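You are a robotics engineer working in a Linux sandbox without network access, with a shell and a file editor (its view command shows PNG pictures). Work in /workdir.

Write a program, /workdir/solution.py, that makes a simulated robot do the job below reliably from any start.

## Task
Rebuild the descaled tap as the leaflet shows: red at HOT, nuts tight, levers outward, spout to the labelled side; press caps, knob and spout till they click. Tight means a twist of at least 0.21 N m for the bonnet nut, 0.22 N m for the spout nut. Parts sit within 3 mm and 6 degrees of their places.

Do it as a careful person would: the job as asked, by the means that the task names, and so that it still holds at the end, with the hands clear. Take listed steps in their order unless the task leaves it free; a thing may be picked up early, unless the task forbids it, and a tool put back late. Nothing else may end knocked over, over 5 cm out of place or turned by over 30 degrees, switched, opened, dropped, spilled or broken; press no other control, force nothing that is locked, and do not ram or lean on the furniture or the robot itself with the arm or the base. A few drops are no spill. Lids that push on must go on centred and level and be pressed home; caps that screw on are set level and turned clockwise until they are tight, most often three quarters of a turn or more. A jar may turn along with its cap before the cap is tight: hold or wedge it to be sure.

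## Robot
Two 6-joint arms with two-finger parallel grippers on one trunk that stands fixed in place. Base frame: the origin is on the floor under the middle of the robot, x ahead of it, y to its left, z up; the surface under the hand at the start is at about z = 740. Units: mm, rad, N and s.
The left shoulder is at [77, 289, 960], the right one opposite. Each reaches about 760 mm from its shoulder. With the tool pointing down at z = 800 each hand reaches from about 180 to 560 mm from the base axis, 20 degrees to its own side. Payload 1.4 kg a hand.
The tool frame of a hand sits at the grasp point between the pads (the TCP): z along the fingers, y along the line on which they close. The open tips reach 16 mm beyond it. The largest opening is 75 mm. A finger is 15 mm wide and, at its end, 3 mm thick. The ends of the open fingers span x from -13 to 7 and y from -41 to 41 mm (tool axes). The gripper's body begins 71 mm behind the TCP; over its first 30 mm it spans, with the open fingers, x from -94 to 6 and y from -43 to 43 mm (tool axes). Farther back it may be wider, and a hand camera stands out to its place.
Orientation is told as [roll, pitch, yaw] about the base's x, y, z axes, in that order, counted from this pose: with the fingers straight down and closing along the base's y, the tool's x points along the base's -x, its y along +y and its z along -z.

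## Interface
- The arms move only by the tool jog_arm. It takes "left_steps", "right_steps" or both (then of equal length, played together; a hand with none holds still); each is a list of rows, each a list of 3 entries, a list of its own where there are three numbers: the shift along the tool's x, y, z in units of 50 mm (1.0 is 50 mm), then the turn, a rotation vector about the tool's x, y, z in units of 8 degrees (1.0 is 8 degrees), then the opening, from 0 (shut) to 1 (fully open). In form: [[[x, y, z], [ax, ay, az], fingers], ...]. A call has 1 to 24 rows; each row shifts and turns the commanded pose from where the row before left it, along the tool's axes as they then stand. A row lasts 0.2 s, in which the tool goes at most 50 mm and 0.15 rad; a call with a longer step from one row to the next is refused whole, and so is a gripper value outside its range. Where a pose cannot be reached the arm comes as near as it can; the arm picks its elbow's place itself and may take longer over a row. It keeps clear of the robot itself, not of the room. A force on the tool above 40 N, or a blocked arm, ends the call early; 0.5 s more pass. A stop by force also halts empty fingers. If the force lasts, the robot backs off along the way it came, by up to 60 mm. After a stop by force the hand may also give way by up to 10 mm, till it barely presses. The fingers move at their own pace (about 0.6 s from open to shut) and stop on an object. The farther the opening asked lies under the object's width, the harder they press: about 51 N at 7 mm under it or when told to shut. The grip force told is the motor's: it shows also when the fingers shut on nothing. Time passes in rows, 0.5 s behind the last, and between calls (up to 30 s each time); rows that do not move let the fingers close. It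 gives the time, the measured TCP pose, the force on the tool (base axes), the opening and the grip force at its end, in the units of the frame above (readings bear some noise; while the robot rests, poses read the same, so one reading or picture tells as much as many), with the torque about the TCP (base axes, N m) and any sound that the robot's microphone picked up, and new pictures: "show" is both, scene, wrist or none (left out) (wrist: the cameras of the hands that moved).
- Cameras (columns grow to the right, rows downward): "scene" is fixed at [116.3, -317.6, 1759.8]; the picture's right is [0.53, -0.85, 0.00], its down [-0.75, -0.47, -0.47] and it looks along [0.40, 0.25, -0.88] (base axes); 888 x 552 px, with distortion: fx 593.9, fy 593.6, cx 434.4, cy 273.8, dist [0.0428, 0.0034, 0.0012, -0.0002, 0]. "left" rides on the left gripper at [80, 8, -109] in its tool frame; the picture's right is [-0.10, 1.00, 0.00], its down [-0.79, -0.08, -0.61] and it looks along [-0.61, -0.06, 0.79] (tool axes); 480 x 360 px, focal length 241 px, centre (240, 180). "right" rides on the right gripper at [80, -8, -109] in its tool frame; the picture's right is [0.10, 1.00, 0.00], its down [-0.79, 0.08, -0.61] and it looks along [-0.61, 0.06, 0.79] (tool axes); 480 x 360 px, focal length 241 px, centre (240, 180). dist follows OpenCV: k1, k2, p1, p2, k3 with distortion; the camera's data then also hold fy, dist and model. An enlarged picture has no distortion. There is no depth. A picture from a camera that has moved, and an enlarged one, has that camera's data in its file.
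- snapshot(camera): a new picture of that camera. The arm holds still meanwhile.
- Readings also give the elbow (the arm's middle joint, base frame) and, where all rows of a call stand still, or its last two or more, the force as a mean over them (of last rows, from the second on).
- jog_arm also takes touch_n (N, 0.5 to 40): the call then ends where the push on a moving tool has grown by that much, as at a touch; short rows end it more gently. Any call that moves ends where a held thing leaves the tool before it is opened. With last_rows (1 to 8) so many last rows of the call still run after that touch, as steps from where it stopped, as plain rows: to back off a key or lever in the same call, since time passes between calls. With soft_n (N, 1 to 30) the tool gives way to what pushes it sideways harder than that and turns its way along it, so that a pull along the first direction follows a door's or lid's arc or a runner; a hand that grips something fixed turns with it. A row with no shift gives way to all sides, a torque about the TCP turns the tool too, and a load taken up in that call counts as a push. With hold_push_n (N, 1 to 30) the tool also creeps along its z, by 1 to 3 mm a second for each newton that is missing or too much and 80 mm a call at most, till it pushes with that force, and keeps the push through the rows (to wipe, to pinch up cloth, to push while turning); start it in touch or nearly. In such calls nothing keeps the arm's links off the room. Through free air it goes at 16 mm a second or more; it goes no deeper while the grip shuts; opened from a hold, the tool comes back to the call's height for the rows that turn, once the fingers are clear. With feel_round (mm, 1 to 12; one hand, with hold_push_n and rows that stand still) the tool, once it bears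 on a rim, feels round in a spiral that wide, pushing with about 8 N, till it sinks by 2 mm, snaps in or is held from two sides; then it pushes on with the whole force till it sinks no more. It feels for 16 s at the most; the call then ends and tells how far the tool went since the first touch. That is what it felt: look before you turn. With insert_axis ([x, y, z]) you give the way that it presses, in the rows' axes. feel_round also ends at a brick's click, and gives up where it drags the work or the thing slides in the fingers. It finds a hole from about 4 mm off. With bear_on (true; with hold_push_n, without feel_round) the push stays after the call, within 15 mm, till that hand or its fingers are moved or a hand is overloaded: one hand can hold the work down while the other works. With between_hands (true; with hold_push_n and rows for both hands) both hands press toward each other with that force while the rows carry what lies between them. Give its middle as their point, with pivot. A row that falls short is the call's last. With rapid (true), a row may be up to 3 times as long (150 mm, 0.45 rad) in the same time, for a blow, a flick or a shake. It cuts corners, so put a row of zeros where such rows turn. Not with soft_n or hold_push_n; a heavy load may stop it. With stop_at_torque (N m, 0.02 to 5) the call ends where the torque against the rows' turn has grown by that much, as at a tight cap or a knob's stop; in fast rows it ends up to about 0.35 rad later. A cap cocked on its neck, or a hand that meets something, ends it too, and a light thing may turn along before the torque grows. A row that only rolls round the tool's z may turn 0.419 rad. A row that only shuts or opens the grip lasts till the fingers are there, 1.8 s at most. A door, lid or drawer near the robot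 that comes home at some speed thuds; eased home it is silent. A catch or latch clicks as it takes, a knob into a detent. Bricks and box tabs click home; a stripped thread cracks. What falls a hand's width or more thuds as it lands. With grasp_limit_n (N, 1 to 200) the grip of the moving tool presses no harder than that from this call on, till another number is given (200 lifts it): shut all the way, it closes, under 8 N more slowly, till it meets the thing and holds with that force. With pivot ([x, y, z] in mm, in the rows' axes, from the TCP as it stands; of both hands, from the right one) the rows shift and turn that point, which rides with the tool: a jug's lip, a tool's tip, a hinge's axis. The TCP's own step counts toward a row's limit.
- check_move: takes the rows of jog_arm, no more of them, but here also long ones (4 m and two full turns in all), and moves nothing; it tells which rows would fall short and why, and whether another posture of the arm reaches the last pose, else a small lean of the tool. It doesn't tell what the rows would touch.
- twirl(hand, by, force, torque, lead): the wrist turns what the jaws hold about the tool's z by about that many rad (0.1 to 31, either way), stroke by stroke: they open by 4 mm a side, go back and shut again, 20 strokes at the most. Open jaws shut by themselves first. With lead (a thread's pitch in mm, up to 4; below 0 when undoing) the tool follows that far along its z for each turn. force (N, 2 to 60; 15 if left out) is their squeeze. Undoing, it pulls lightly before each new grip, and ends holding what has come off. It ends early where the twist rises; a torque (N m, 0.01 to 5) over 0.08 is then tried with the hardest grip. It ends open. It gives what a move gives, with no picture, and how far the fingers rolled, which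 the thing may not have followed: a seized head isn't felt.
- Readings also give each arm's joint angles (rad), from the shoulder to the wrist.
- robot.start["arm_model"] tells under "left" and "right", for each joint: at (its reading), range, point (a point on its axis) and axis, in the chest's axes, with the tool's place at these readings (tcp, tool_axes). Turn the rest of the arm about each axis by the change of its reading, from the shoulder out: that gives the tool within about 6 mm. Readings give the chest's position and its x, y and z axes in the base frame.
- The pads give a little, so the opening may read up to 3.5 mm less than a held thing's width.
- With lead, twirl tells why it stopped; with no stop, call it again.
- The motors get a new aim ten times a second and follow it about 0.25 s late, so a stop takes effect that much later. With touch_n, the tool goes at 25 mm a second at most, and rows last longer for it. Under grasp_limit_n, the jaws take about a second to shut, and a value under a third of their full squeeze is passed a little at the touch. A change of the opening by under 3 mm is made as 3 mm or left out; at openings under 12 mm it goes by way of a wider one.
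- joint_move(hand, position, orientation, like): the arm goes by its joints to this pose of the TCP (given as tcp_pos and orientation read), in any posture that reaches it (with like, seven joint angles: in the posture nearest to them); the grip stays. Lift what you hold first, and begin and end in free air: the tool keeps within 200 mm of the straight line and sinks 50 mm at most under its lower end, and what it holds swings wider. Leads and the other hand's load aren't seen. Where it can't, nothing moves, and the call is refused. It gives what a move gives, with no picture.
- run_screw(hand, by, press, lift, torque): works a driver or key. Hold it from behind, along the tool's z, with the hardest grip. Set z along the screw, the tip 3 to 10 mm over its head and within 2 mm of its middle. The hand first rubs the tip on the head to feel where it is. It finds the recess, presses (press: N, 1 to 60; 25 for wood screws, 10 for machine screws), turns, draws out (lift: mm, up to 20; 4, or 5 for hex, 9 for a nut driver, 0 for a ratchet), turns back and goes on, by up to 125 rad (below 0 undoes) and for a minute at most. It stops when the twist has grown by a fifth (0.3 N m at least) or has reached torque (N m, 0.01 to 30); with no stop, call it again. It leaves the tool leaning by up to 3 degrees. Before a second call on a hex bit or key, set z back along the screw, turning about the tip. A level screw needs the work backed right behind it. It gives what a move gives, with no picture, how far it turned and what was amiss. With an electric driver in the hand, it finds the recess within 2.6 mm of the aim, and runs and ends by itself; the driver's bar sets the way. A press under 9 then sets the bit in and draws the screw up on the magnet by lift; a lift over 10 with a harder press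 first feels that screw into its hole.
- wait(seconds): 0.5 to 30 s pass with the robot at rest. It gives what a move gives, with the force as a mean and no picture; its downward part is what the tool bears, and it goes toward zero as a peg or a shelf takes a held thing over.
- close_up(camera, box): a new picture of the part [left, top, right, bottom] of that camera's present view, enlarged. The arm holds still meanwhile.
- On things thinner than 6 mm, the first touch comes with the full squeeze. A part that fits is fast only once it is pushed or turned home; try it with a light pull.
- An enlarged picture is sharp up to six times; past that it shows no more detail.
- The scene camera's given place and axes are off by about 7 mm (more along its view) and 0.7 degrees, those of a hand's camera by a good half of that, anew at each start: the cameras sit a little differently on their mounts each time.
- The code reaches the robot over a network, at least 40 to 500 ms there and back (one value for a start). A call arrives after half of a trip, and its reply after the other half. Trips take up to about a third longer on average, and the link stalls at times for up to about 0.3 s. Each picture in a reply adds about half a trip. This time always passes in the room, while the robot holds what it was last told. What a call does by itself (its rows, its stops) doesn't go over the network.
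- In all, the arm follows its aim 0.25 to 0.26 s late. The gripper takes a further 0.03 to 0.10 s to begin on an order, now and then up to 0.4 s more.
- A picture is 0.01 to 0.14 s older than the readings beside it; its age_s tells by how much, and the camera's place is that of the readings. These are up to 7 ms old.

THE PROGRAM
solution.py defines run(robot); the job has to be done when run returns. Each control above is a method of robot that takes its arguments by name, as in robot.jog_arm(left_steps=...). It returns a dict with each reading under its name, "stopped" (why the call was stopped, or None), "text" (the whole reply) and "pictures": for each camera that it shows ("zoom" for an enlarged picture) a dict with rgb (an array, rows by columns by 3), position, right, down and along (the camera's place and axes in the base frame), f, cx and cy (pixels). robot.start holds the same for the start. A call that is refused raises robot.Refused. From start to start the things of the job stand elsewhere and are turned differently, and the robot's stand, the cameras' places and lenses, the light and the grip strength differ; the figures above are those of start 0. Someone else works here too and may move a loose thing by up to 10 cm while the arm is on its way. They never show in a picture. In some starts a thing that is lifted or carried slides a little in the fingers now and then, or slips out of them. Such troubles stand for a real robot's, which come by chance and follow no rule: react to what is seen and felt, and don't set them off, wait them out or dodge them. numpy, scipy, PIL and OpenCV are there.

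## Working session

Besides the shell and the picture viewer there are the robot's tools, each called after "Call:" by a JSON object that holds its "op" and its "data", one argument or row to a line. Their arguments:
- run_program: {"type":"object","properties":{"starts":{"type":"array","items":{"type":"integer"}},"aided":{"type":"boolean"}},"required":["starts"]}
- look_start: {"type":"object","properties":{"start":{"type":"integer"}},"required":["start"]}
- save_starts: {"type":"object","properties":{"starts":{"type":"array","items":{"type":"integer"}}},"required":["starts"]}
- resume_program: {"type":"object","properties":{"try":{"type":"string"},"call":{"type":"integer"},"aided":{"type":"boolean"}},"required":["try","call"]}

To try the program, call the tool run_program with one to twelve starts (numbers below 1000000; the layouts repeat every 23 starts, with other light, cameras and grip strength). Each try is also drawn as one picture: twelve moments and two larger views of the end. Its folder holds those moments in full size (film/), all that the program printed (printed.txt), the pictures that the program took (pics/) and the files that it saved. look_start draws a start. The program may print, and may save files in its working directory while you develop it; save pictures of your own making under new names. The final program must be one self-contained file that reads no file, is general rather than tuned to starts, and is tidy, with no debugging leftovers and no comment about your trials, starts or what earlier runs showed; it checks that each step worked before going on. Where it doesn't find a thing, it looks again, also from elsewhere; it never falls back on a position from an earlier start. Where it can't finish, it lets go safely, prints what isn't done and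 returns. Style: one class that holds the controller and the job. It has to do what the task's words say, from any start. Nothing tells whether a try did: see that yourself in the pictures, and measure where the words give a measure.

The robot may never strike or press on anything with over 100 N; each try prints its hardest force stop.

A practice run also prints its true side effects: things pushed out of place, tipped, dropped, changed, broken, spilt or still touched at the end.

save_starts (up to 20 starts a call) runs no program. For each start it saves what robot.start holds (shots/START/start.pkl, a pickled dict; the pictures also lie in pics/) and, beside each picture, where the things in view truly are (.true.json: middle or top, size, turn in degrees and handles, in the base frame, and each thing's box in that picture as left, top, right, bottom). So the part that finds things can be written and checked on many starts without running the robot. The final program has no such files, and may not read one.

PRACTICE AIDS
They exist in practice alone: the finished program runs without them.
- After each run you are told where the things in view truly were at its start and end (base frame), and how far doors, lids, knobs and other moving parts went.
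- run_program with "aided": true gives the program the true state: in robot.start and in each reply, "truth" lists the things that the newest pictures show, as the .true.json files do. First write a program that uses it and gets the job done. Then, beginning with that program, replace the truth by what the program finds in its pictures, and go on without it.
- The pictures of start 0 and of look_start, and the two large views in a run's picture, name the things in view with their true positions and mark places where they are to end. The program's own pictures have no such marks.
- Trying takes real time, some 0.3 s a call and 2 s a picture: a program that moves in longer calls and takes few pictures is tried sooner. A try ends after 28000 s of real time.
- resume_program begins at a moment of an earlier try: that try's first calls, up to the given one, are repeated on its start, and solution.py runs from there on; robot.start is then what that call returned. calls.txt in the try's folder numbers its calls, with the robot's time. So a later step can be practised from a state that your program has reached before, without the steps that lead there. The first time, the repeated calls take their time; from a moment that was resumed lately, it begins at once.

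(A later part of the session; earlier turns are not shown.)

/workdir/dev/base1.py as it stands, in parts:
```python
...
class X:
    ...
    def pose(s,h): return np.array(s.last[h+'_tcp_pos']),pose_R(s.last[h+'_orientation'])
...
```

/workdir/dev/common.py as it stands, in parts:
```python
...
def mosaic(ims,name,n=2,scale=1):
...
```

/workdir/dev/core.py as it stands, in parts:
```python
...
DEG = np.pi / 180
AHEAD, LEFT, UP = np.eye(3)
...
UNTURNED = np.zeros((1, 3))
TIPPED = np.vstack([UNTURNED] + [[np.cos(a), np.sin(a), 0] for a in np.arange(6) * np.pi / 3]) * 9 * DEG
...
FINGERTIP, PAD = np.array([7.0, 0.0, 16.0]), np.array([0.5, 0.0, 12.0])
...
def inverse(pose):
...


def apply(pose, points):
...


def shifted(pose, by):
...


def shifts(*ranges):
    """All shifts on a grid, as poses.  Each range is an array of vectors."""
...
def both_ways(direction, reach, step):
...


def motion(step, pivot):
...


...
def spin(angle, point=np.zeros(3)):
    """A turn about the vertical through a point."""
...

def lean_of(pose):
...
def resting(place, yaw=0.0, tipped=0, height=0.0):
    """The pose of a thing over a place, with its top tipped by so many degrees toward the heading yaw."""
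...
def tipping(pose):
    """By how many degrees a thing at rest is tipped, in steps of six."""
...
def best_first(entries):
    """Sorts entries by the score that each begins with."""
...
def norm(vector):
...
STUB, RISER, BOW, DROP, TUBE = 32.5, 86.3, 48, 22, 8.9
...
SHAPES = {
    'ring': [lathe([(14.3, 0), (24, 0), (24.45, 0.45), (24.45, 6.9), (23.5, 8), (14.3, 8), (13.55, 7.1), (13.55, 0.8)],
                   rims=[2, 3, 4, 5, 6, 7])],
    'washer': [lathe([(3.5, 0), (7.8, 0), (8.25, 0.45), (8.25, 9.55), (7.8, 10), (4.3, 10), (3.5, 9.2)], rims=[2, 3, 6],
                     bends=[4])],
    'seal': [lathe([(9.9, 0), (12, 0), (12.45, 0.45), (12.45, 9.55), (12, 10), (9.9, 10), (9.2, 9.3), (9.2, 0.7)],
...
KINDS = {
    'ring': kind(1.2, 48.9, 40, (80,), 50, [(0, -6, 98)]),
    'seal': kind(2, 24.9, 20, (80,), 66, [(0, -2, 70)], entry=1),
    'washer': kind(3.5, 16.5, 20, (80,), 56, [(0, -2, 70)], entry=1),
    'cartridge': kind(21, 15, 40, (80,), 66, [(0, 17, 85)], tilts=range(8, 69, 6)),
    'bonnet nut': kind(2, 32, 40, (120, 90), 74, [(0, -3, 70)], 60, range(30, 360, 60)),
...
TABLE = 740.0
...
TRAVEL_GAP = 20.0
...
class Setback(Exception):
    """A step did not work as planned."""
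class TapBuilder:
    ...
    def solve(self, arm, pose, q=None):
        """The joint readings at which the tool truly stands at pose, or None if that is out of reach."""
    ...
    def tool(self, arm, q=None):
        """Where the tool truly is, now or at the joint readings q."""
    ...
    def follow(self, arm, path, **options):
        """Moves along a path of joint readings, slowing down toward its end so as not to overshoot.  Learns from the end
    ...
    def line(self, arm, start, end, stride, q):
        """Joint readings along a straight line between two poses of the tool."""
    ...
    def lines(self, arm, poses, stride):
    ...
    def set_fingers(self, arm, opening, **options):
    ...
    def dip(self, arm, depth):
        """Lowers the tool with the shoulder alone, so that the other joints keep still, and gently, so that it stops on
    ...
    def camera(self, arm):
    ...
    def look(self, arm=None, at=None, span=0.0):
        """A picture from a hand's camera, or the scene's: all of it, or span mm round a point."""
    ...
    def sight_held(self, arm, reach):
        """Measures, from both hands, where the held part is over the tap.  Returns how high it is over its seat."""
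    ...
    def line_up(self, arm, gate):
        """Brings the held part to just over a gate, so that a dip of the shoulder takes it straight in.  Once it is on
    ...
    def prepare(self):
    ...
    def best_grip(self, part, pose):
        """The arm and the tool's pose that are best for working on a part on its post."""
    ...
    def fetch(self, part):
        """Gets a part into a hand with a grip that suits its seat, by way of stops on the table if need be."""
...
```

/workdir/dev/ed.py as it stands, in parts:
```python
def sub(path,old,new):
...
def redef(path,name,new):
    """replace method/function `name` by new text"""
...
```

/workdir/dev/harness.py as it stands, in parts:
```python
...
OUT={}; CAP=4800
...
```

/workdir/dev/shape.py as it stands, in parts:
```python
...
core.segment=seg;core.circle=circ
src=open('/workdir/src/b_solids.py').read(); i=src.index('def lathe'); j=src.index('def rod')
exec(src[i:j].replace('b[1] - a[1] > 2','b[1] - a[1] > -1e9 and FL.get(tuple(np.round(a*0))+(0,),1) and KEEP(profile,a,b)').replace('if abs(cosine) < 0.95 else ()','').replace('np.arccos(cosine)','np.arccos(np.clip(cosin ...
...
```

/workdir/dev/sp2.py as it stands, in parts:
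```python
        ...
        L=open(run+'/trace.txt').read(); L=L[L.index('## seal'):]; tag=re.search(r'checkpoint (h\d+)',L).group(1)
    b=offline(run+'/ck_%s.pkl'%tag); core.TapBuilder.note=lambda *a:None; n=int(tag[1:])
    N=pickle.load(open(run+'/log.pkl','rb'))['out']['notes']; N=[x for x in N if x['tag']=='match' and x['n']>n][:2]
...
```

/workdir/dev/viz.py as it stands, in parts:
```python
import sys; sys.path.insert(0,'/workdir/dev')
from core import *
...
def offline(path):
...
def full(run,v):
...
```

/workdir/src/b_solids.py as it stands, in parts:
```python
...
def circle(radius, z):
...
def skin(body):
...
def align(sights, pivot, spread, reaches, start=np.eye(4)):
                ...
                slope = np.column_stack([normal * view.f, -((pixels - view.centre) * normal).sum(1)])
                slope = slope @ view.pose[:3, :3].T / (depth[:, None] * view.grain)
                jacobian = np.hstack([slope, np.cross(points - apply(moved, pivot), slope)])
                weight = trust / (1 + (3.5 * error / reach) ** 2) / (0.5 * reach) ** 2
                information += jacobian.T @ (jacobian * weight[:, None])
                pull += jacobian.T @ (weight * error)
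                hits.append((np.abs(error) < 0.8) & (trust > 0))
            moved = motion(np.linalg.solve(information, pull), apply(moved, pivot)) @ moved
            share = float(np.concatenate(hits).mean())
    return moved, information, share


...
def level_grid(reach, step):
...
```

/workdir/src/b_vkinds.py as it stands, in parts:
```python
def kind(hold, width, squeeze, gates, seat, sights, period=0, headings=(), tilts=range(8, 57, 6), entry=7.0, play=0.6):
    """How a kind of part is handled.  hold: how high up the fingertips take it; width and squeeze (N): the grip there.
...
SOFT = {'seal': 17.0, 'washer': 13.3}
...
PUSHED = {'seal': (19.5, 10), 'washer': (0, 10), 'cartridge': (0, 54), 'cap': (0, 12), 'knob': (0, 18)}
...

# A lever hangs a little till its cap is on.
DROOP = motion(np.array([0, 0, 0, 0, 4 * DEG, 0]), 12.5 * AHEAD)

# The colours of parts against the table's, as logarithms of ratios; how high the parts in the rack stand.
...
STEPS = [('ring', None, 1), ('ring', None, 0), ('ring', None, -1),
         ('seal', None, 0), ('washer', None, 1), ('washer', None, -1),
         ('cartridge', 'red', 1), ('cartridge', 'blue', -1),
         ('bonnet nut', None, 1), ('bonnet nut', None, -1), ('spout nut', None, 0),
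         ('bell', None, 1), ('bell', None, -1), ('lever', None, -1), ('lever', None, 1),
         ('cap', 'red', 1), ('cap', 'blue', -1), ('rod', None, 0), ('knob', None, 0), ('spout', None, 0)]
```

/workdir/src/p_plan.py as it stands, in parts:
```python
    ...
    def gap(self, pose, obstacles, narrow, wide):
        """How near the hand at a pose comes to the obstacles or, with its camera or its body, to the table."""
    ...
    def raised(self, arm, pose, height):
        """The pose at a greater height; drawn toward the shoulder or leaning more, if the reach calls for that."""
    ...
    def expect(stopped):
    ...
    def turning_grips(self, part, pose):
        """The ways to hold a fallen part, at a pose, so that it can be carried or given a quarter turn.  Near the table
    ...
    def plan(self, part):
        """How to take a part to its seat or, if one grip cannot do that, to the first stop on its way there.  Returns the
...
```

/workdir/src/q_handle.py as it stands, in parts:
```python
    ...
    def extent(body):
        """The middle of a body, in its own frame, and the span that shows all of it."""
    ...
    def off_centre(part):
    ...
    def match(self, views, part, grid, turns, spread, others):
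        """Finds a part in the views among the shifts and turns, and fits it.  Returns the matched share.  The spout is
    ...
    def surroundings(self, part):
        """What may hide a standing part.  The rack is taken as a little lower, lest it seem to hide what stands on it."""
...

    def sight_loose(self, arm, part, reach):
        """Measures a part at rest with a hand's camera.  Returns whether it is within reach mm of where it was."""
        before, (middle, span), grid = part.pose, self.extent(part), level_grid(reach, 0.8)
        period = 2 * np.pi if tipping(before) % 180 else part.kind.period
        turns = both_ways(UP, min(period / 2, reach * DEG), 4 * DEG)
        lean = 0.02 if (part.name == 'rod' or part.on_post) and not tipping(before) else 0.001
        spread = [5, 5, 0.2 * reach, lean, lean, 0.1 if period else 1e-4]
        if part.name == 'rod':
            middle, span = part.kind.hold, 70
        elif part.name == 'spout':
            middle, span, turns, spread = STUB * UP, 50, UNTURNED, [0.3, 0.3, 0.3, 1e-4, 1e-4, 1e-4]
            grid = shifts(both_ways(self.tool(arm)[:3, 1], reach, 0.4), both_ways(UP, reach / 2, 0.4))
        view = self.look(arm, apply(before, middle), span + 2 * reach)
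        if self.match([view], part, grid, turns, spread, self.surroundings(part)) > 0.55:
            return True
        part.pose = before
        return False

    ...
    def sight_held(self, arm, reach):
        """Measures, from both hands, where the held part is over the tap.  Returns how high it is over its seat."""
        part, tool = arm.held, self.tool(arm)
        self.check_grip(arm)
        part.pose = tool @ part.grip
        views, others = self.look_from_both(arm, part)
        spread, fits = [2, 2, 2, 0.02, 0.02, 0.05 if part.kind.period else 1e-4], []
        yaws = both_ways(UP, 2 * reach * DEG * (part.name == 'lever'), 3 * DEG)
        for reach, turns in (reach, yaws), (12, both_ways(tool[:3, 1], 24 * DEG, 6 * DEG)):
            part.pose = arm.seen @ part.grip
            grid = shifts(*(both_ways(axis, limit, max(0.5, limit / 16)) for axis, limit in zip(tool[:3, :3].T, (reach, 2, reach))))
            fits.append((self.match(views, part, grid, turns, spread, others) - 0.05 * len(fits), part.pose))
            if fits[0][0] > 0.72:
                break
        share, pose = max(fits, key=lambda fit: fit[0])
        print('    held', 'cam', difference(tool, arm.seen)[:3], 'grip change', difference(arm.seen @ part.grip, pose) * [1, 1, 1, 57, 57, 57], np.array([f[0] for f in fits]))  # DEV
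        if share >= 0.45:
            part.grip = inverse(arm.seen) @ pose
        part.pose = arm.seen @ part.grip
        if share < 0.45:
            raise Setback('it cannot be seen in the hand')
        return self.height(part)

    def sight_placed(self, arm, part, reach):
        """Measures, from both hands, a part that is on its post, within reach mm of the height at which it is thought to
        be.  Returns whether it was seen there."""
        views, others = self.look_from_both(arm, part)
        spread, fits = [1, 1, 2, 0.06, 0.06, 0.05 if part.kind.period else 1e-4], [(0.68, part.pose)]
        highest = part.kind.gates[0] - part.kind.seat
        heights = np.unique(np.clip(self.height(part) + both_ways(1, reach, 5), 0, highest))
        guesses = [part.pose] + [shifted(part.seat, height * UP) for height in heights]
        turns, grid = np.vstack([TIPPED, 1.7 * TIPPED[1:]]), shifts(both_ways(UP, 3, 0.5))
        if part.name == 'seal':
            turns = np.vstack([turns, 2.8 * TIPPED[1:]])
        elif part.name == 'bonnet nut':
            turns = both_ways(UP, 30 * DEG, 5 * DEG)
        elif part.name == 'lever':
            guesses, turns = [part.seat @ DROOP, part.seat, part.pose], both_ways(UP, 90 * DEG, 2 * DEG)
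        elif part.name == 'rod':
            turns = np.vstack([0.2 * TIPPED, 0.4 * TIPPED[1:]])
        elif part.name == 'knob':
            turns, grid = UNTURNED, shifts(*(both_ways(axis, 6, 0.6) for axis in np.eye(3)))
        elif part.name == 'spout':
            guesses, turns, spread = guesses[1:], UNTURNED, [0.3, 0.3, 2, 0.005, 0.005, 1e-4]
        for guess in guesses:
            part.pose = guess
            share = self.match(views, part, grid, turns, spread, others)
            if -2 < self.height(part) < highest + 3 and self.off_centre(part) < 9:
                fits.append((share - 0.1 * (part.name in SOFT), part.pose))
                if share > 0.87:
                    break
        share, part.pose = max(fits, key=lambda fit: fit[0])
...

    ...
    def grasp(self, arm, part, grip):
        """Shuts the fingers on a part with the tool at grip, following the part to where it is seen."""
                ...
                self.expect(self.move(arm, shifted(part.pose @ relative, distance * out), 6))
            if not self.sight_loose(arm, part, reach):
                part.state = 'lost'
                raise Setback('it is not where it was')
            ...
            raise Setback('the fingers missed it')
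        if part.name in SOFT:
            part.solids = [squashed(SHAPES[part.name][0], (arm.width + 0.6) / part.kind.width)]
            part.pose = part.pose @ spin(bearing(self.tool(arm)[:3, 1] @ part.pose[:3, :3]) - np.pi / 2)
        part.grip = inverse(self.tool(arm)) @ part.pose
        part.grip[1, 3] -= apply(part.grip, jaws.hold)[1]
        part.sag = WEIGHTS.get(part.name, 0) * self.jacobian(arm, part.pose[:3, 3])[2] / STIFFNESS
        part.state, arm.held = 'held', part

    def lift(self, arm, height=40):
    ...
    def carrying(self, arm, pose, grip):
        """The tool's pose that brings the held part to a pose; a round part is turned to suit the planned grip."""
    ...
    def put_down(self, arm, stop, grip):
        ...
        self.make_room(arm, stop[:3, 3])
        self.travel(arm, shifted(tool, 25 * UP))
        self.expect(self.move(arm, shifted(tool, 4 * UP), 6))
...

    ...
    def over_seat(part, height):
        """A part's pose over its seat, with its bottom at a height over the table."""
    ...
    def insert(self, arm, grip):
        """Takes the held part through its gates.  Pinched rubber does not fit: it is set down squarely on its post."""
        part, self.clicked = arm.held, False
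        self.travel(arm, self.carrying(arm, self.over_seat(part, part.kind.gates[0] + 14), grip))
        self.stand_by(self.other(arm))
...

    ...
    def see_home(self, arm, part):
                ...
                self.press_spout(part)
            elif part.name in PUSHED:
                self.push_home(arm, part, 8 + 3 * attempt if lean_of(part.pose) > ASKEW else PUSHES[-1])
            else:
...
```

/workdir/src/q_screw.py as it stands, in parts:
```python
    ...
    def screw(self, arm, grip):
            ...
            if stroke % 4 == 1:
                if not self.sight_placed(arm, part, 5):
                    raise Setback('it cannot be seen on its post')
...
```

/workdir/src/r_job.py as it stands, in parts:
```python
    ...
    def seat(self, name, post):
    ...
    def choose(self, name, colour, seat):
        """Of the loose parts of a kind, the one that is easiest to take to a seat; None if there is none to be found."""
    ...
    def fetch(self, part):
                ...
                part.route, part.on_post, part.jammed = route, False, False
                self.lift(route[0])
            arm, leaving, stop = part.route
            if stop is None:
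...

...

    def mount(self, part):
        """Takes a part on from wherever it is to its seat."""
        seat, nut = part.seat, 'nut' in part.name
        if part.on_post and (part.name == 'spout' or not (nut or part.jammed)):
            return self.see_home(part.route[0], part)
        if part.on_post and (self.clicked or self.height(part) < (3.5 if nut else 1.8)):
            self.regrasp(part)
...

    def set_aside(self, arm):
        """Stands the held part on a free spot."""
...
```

```bash
cd /workdir && cp -r src /tmp/src_054 && python3 - <<'E'
import sys; sys.path.insert(0,'/workdir/dev')
from ed import *
H='src/q_handle.py'; J='src/r_job.py'; P='src/p_plan.py'
sub('src/b_solids.py',"share = float(np.concatenate(hits).mean())","share = sum(map(np.sum, hits)) / max(sum(map(len, hits)), 30)")
sub(H,"""            fits.append((self.match(views, part, grid, turns, spread, others) - 0.05 * len(fits), part.pose))
""","""            share = self.match(views, part, grid, turns, spread, others)
            between = np.linalg.norm((apply(inverse(arm.seen), skin(part)) - PAD)[:, ::2], axis=1).min() < 8
            fits.append((between * share - 0.05 * len(fits), part.pose))
""")
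sub(H,"""                if part.name in SOFT:
                    if self.off_centre(part) < 0.9 + 0.15 * attempt:
                        break
                elif part.pose[2, 3] - TABLE < gate - min(2, 0.4 * depth) or self.clicked:
                    break
""","""                entered = part.pose[2, 3] - TABLE < gate - np.clip(0.4 * depth, 1, 2) or self.clicked
                if entered or part.name in SOFT and self.off_centre(part) < 0.9 + 0.15 * attempt:
                    break
""")
sub('src/q_screw.py',"self.sight_placed(arm, part, 5)","self.sight_placed(arm, part, 25)")
sub(H,"turns = np.vstack([0.2 * TIPPED, 0.4 * TIPPED[1:]])","turns = level_grid(4.9, 1.2)[:, :3, 3] * DEG")
sub(H,"""        if part.name == 'seal':
            turns = np.vstack([turns, 2.8 * TIPPED[1:]])
""","""        if part.name == 'seal':
            guesses += [part.seat @ spin(yaw * DEG) @ HOOKED for yaw in range(0, 360, 30)]
            turns = np.vstack([turns, 2.8 * TIPPED[1:]])
""")
sub('src/b_vkinds.py',"""# A lever hangs a little till its cap is on.
DROOP = motion(np.array([0, 0, 0, 0, 4 * DEG, 0]), 12.5 * AHEAD)
""","""# A lever hangs a little till its cap is on; a seal that tips off its post stays hooked on it.
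DROOP = motion(np.array([0, 0, 0, 0, 4 * DEG, 0]), 12.5 * AHEAD)
HOOKED = resting(3 * AHEAD, tipped=52, height=10)
""")
sub(H,"""            elif part.name in PUSHED:
                self.push_home""","""            elif part.name in PUSHED and not tipping(part.pose):
                self.push_home""")
redef(H,'sight_loose','''
    def sight_loose(self, arm, part, reach, least=0.55):
        """Measures a part at rest with a hand's camera.  Returns whether it is within reach mm of where it was.  Tall parts
        are seen from the side."""
        before, (middle, span), grid = part.pose, self.extent(part), level_grid(reach, 0.8)
        period = 2 * np.pi if tipping(before) % 180 else part.kind.period
        turns = both_ways(UP, min(period / 2, reach * DEG), 4 * DEG)
        lean = 0.02 if part.name == 'rod' or part.on_post else 0.001
        spread = [5, 5, 0.2 * reach, lean, lean, 0.1 if period else 1e-4]
        if part.name in ('rod', 'spout'):
            grid = shifts(both_ways(self.tool(arm)[:3, 1], reach, 0.4), both_ways(UP, reach / 2, 0.4))
        if part.name == 'rod':
            middle, span = part.kind.hold, 70
        elif part.name == 'spout':
            middle, span, turns, spread = STUB * UP, 50, UNTURNED, [0.3, 0.3, 0.3, 1e-4, 1e-4, 1e-4]
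        view = self.look(arm, apply(before, middle), span + 2 * reach)
        if self.match([view], part, grid, turns, spread, self.surroundings(part)) > least:
            return True
        part.pose = before
        return False
''')
sub(H,"if not self.sight_loose(arm, part, reach):\n                part.state","if not self.sight_loose(arm, part, reach, 0.55 if distance == 1 else 0.45):\n                part.state")
sub(J,"""    def mount(self, part):""","""    def unhook(self, part):
        \"\"\"Takes a part that hangs askew on its post back to the table.\"\"\"
        grips = self.turning_grips(part, part.pose)
        if not grips:
            raise Setback('no grip reaches it')
        _, arm, grip = min(grips.values(), key=lambda grip: grip[0])
        self.grasp(arm, part, grip)
        part.on_post = False
        self.lift(arm)
        self.set_aside(arm)

    def mount(self, part):""")
sub(J,"""        seat, nut = part.seat, 'nut' in part.name
""","""        seat, nut = part.seat, 'nut' in part.name
        if part.on_post and tipping(part.pose):
            self.unhook(part)
""")
redef(P,'travel','''
    def clearance(self, arm):
        """A test of whether the hand, with what it holds, keeps well away from everything at a pose."""
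        obstacles = self.obstacles()
        tree = cKDTree(obstacles)
        load = skin(Record(pose=arm.held.grip, solids=arm.held.solids))[::3] if arm.held else FINGERTIP[None]

        def clear(pose):
            points = apply(pose, load)
            return min(points[:, 2].min() - TABLE, tree.query(points, distance_upper_bound=50)[0].min()) > TRAVEL_GAP \\
                and self.gap(pose, obstacles, 0, max(arm.width, arm.opening)) > TRAVEL_GAP

        return clear

    def travel(self, arm, goal):
        """Goes up, across and down to a pose, just high enough to clear everything."""
        start, clear, arm.post = self.tool(arm), self.clearance(arm), None
        for height in np.arange(min(start[2, 3], goal[2, 3]), max(start[2, 3], goal[2, 3]) + 330, 20):
            first, last = self.raised(arm, start, height), self.raised(arm, goal, max(height, goal[2, 3] + 30 * bool(arm.held)))
            rise = self.line(arm, start, first, 18, arm.q)
            over = self.solve(arm, last)
            across = np.linspace(rise[-1], over, int(np.abs(over - rise[-1]).max() / 0.06) + 2)
            if all(clear(self.tool(arm, q)) for q in across):
                break
        self.expect(self.follow(arm, [*rise, *across, *self.line(arm, last, goal, 18, over)]))

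    def roads(self, arm, goal):
        """Level ways for the tool to a pose, as lists of poses that keep the held part just off the table.  Those that
        pass over the least come first.  They stay between the table's front and the far one of their ends."""
        end, obstacles = self.solve(arm, self.raised(arm, goal, 0)), self.obstacles()[::3]
        poses = [self.tool(arm, q) for q in np.linspace(arm.q, end, int(np.abs(end - arm.q).max() / 0.025) + 2)]
        load = skin(Record(pose=arm.held.grip, solids=arm.held.solids))
        poses = [shifted(pose, (TABLE + TRAVEL_GAP + 5 - apply(pose, load)[:, 2].min()) * UP) for pose in poses]
        track = np.array([apply(pose, FINGERTIP) for pose in poses])
        bulge = np.outer(np.sin(np.linspace(0, np.pi, len(track))), np.cross(UP, track[-1] - track[0]))
        roads = []
        for aside in np.linspace(-0.4, 0.4, 17)[:, None, None] * bulge:
            x, y, _ = (track + aside).T
            tops = np.where(np.hypot(x[:, None] - obstacles[:, 0], y[:, None] - obstacles[:, 1]) < 48, obstacles[:, 2], 0).max(1)
            if not aside.any() or min(track[:, 0].min(), self.tap.pose[0, 3] - 160) <= x.min() and x.max() <= track[:, 0].max():
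                exposure = (np.maximum(tops[1:] - TABLE, 0) + TRAVEL_GAP) @ np.hypot(np.diff(x), np.diff(y))
                roads.append((-exposure, [shifted(pose, by) for pose, by in zip(poses, aside)]))
        return [road for _, road in best_first(roads)]

    def carry(self, arm, goal):
        """Takes the held part to a pose of the tool slowly and low, round things rather than over them, so that it has not
        far to fall.  Where there is no such way, it goes over the top."""
        clear, arm.post = self.clearance(arm), None
        for road in self.roads(arm, goal)[:4]:
            heights = np.array([next((z for z in range(0, 300, 6) if clear(shifted(pose, z * UP))), 300) for pose in road])
            heights = heights + [pose[2, 3] for pose in road]
            heights[[0, -1]] = np.maximum(heights[[0, -1]], [self.tool(arm)[2, 3], goal[2, 3] + 15])
            stations = np.arange(len(road))
            heights = (heights - 14 * np.abs(stations[:, None] - stations)).max(1)
            road = [shifted(pose, (height - pose[2, 3]) * UP) for pose, height in zip(road, heights)]
            try:
                path = self.lines(arm, [*road, goal], 22)
            except Setback:
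                continue
            if all(clear(pose) for pose in road):
                OUT.setdefault('roads', []).append((self.robot.n, arm.held.name, np.array([apply(self.tool(arm, q), arm.held.grip[:3, 3]) for q in path])))  # DEV
                return self.expect(self.follow(arm, path))
        print('    no low road')  # DEV
        self.travel(arm, goal)
''')
sub(H,"self.travel(arm, shifted(tool, 25 * UP))","self.carry(arm, shifted(tool, 25 * UP))")
sub(H,"self.travel(arm, self.carrying(arm, self.over_seat","self.carry(arm, self.carrying(arm, self.over_seat")
sub(J,"""                self.lift(route[0])
""","""                self.lift(route[0], 25)
""")
E
dev/mk.sh exp/lib.py exp/full.py
cat > dev/rd.py <<'E'
from viz import *
import sys,core
# offline: plan each step from checkpoints and draw the low road
run='runs/'+sys.argv[1]; im=np.full((900,520,3),255,np.uint8); ims=[]
def px(p): return (int(700-p[0]+60),int(330-p[1]))
for i in range(20):
    b=offline(run+'/ck_%s.pkl'%('cal' if i==0 else i-1)); core.OUT.clear()
    name,colour,post=STEPS[i]; part=b.choose(name,colour,b.seat(name,post)); taking,route=b.plan(part)
    if not route: print(name,'no route'); continue
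    arm,grip,stop=route; part.grip=inverse(taking)@part.pose; part.state='held'; arm.held=part; arm.width=part.kind.width; arm.opening=0
    arm.q=b.solve(arm,shifted(taking,25*UP))
    goal=b.carrying(arm,b.over_seat(part,part.kind.gates[0]+14),grip) if stop is None else shifted(grip,25*UP)
    b.follow=lambda *a:None; b.robot.n=0; t=time.time(); b.carry(arm,goal); t=time.time()-t
    if 'roads' not in core.OUT: print(name,'fallback'); continue
    R=core.OUT['roads'][-1][2]; q=b.lines
    print(name,arm.name,'relay' if stop is not None else '',len(R),'%.1fs'%t,(R[::3,2]-740).round().astype(int))
    im=np.full((900,500,3),255,np.uint8)
    for p in b.obstacles()[1:]: v=int(220-1.5*min(p[2]-740,130)); cv2.circle(im,px(p),2,(v,v,v),-1)
    for p in R: h=np.clip((p[2]-765)/100,0,1); cv2.circle(im,px(p),5,(int(255*h),int(200*(1-h)),0),-1)
    cv2.putText(im,name,(5,40),0,1.3,(0,0,200),3); ims.append(cv2.resize(im,None,fx=.31,fy=.31,interpolation=cv2.INTER_AREA))
mosaic(ims,'m1.png',10)
E
python3 dev/rd.py 054_start24
```

```text
ring right  61 0.2s [ 25  25  25  25  25  25  25  25  25  25  25  25  43  55  73  73  79  97 103 103  94]
ring right  41 0.1s [ 25  25  25  25  25  25  25  25  25  37  67  77 103 109]
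ring right  39 0.1s [ 25  25  25  25  43  61  67  73  97 103 103 103 103]
seal right  19 0.1s [25 25 25 25 61 97 94]
washer right  35 0.1s [ 25  25  25  25  25  25  43  61  73  97 103 109]
washer right  29 0.1s [ 25  25  25  25  25  25  25  49  83 109]
cartridge left  22 0.1s [ 68 117 159 193 179 137 103  94]
cartridge left  45 0.1s [ 61  61  35  31  31  25  25  25  25  25  49  67  73  79 103]
bonnet nut right  41 0.2s [ 40  90 132 152 140  98  56  31  51  57  78 120 145 149]
bonnet nut left relay 32 0.2s [ 25  25  59  85  91 103  91  57  25  25  40]
spout nut right  34 0.1s [ 25  43  61  55  25  25  25  25  55  85 103  94]
bell right  43 0.2s [ 25  25  25  25  25  25  25  25  25  43  61  83 119 145 134]
bell right  16 0.1s [ 43  55  85 127 145 134]
lever right  27 0.1s [ 29  25  25  25  25  43  85 127 145]
lever no route
cap right  31 0.1s [ 25  31  25  25  25  25  37  61  91 133 134]
cap right  19 0.1s [ 25  25  55  73  99 133 134]
rod left  35 0.2s [ 44 107 149 169 143 103 115 103  71  67  85  95]
knob right  31 0.1s [ 25  25  25  25  25  31  49  67 109 151 154]
spout left  23 0.1s [ 45  61  41  61 103 121 151 128]
```

View /workdir/m1.png

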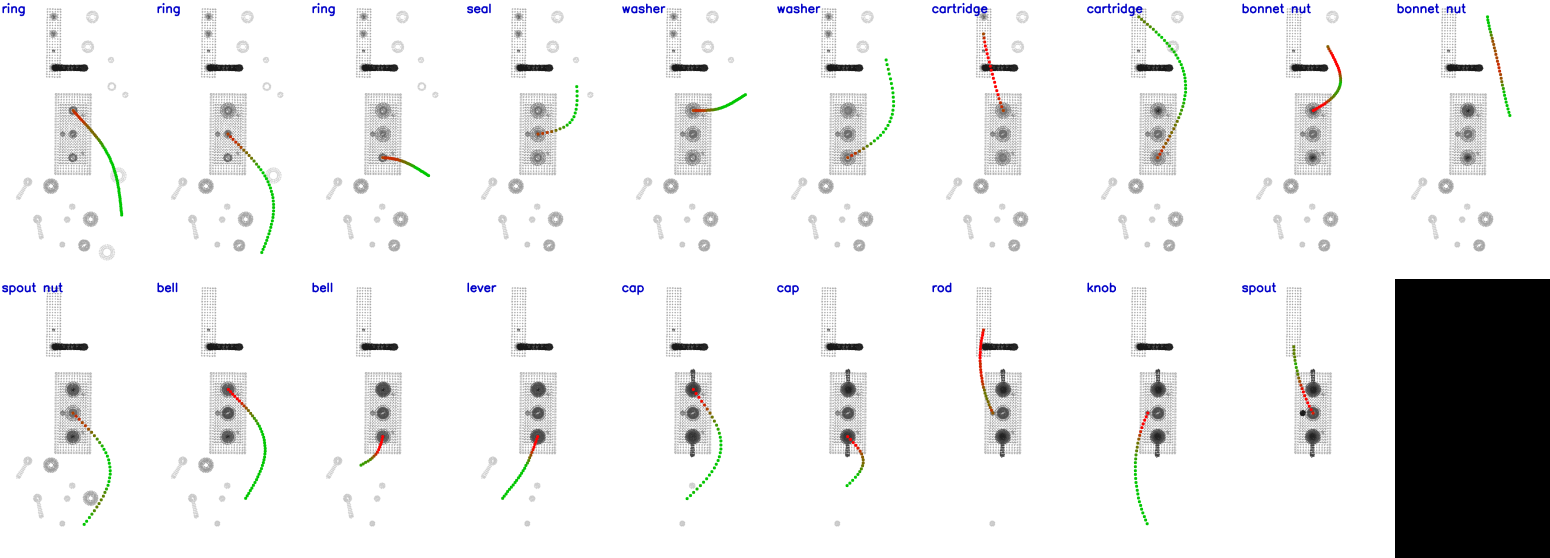

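```bash
cd /workdir && sed -i 's/np.linspace(-0.4, 0.4, 17)/np.linspace(-0.7, 0.7, 29)/' src/p_plan.py && cat > exp/seal.py <<'E'
def main(spy):
    b=TapBuilder(spy); b.prepare(); k0=int(abs(spy.start['left_tcp_pos'][0])*10)%4; res=[]
    for trial in range(8):
        if spy.last['t']>1900: break
        v='BCDE'[(trial+k0)%4]; part=b.choose('seal',None,b.seat('seal',0)); b.fetch(part); arm,grip,_=part.route
        if v=='D': part.kind=Record(**{**vars(KINDS['seal']),'gates':(82.5,),'entry':0.5})
        b.insert(arm,grip); part.kind=KINDS['seal']
        if v=='E':
            b.set_fingers(arm,21); b.dip(arm,4.5); b.lift(arm,10); b.sight_held(arm,7)
            for attempt in range(4):
                part.on_post=False; b.line_up(arm,80); b.dip(arm,part.pose[2,3]-TABLE-79); b.sight_held(arm,7); part.on_post=True
                if b.off_centre(part)<0.9: break
                b.lift(arm,10); b.sight_held(arm,7)
            print('   tip over bottom',apply(arm.seen,FINGERTIP)[2]-part.pose[2,3])
        off=b.off_centre(part); h=b.height(part)-14
        for o in {'B':[],'C':[20.5],'D':[],'E':[25.5]}[v]: b.set_fingers(arm,o)
        b.set_fingers(arm,41); pose=part.pose
        part.solids,part.state,arm.held=SHAPES['seal'],'loose',None
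        b.lift(arm,40); seen=b.sight_placed(arm,part,15); t=[x for x in spy.log[-1]['reply']['truth'] if 'seal' in x['name']]
        print('%s:%s/%s'%(v,t[0]['tilt'] if t else '?',int(t[0]['centre'][2])-820 if t else '?')+('' if seen else '!')); print('  RES',v,off,h,t,seen,lean_of(part.pose)/DEG)
        if not seen: break
        if tipping(part.pose): b.unhook(part)
        else:
            a,g=b.best_grip(part,part.pose); b.grasp(a,part,shifted(g,4*UP)); part.on_post=False; b.lift(a); b.set_aside(a)
        part.tried=[]
E
dev/mk.sh exp/lib.py exp/seal.py; python3 dev/rd.py 054_start24 | grep -E "cart|rod|bonn|spout"
```

```text
cartridge left  31 0.1s [ 61  54  35  49  31  25  49  61  82 103  94]
cartridge left  45 0.2s [ 61  55  25  31  25  25  25  25  25  25  25  25  43  73 103]
bonnet nut right  41 0.2s [ 39  67  56  26  26  27  27  27  27  27  49  91 133 149]
bonnet nut left relay 32 0.2s [ 25  25  59  85  91 103  91  57  25  25  40]
spout nut right  34 0.1s [25 43 55 25 25 25 25 25 31 73 97 94]
rod left  35 0.2s [ 44 107 149 169 143 103 115 103  71  67  85  95]
spout left  32 0.1s [ 45  61  40  25  25  25  51  72  93 114 133]
```

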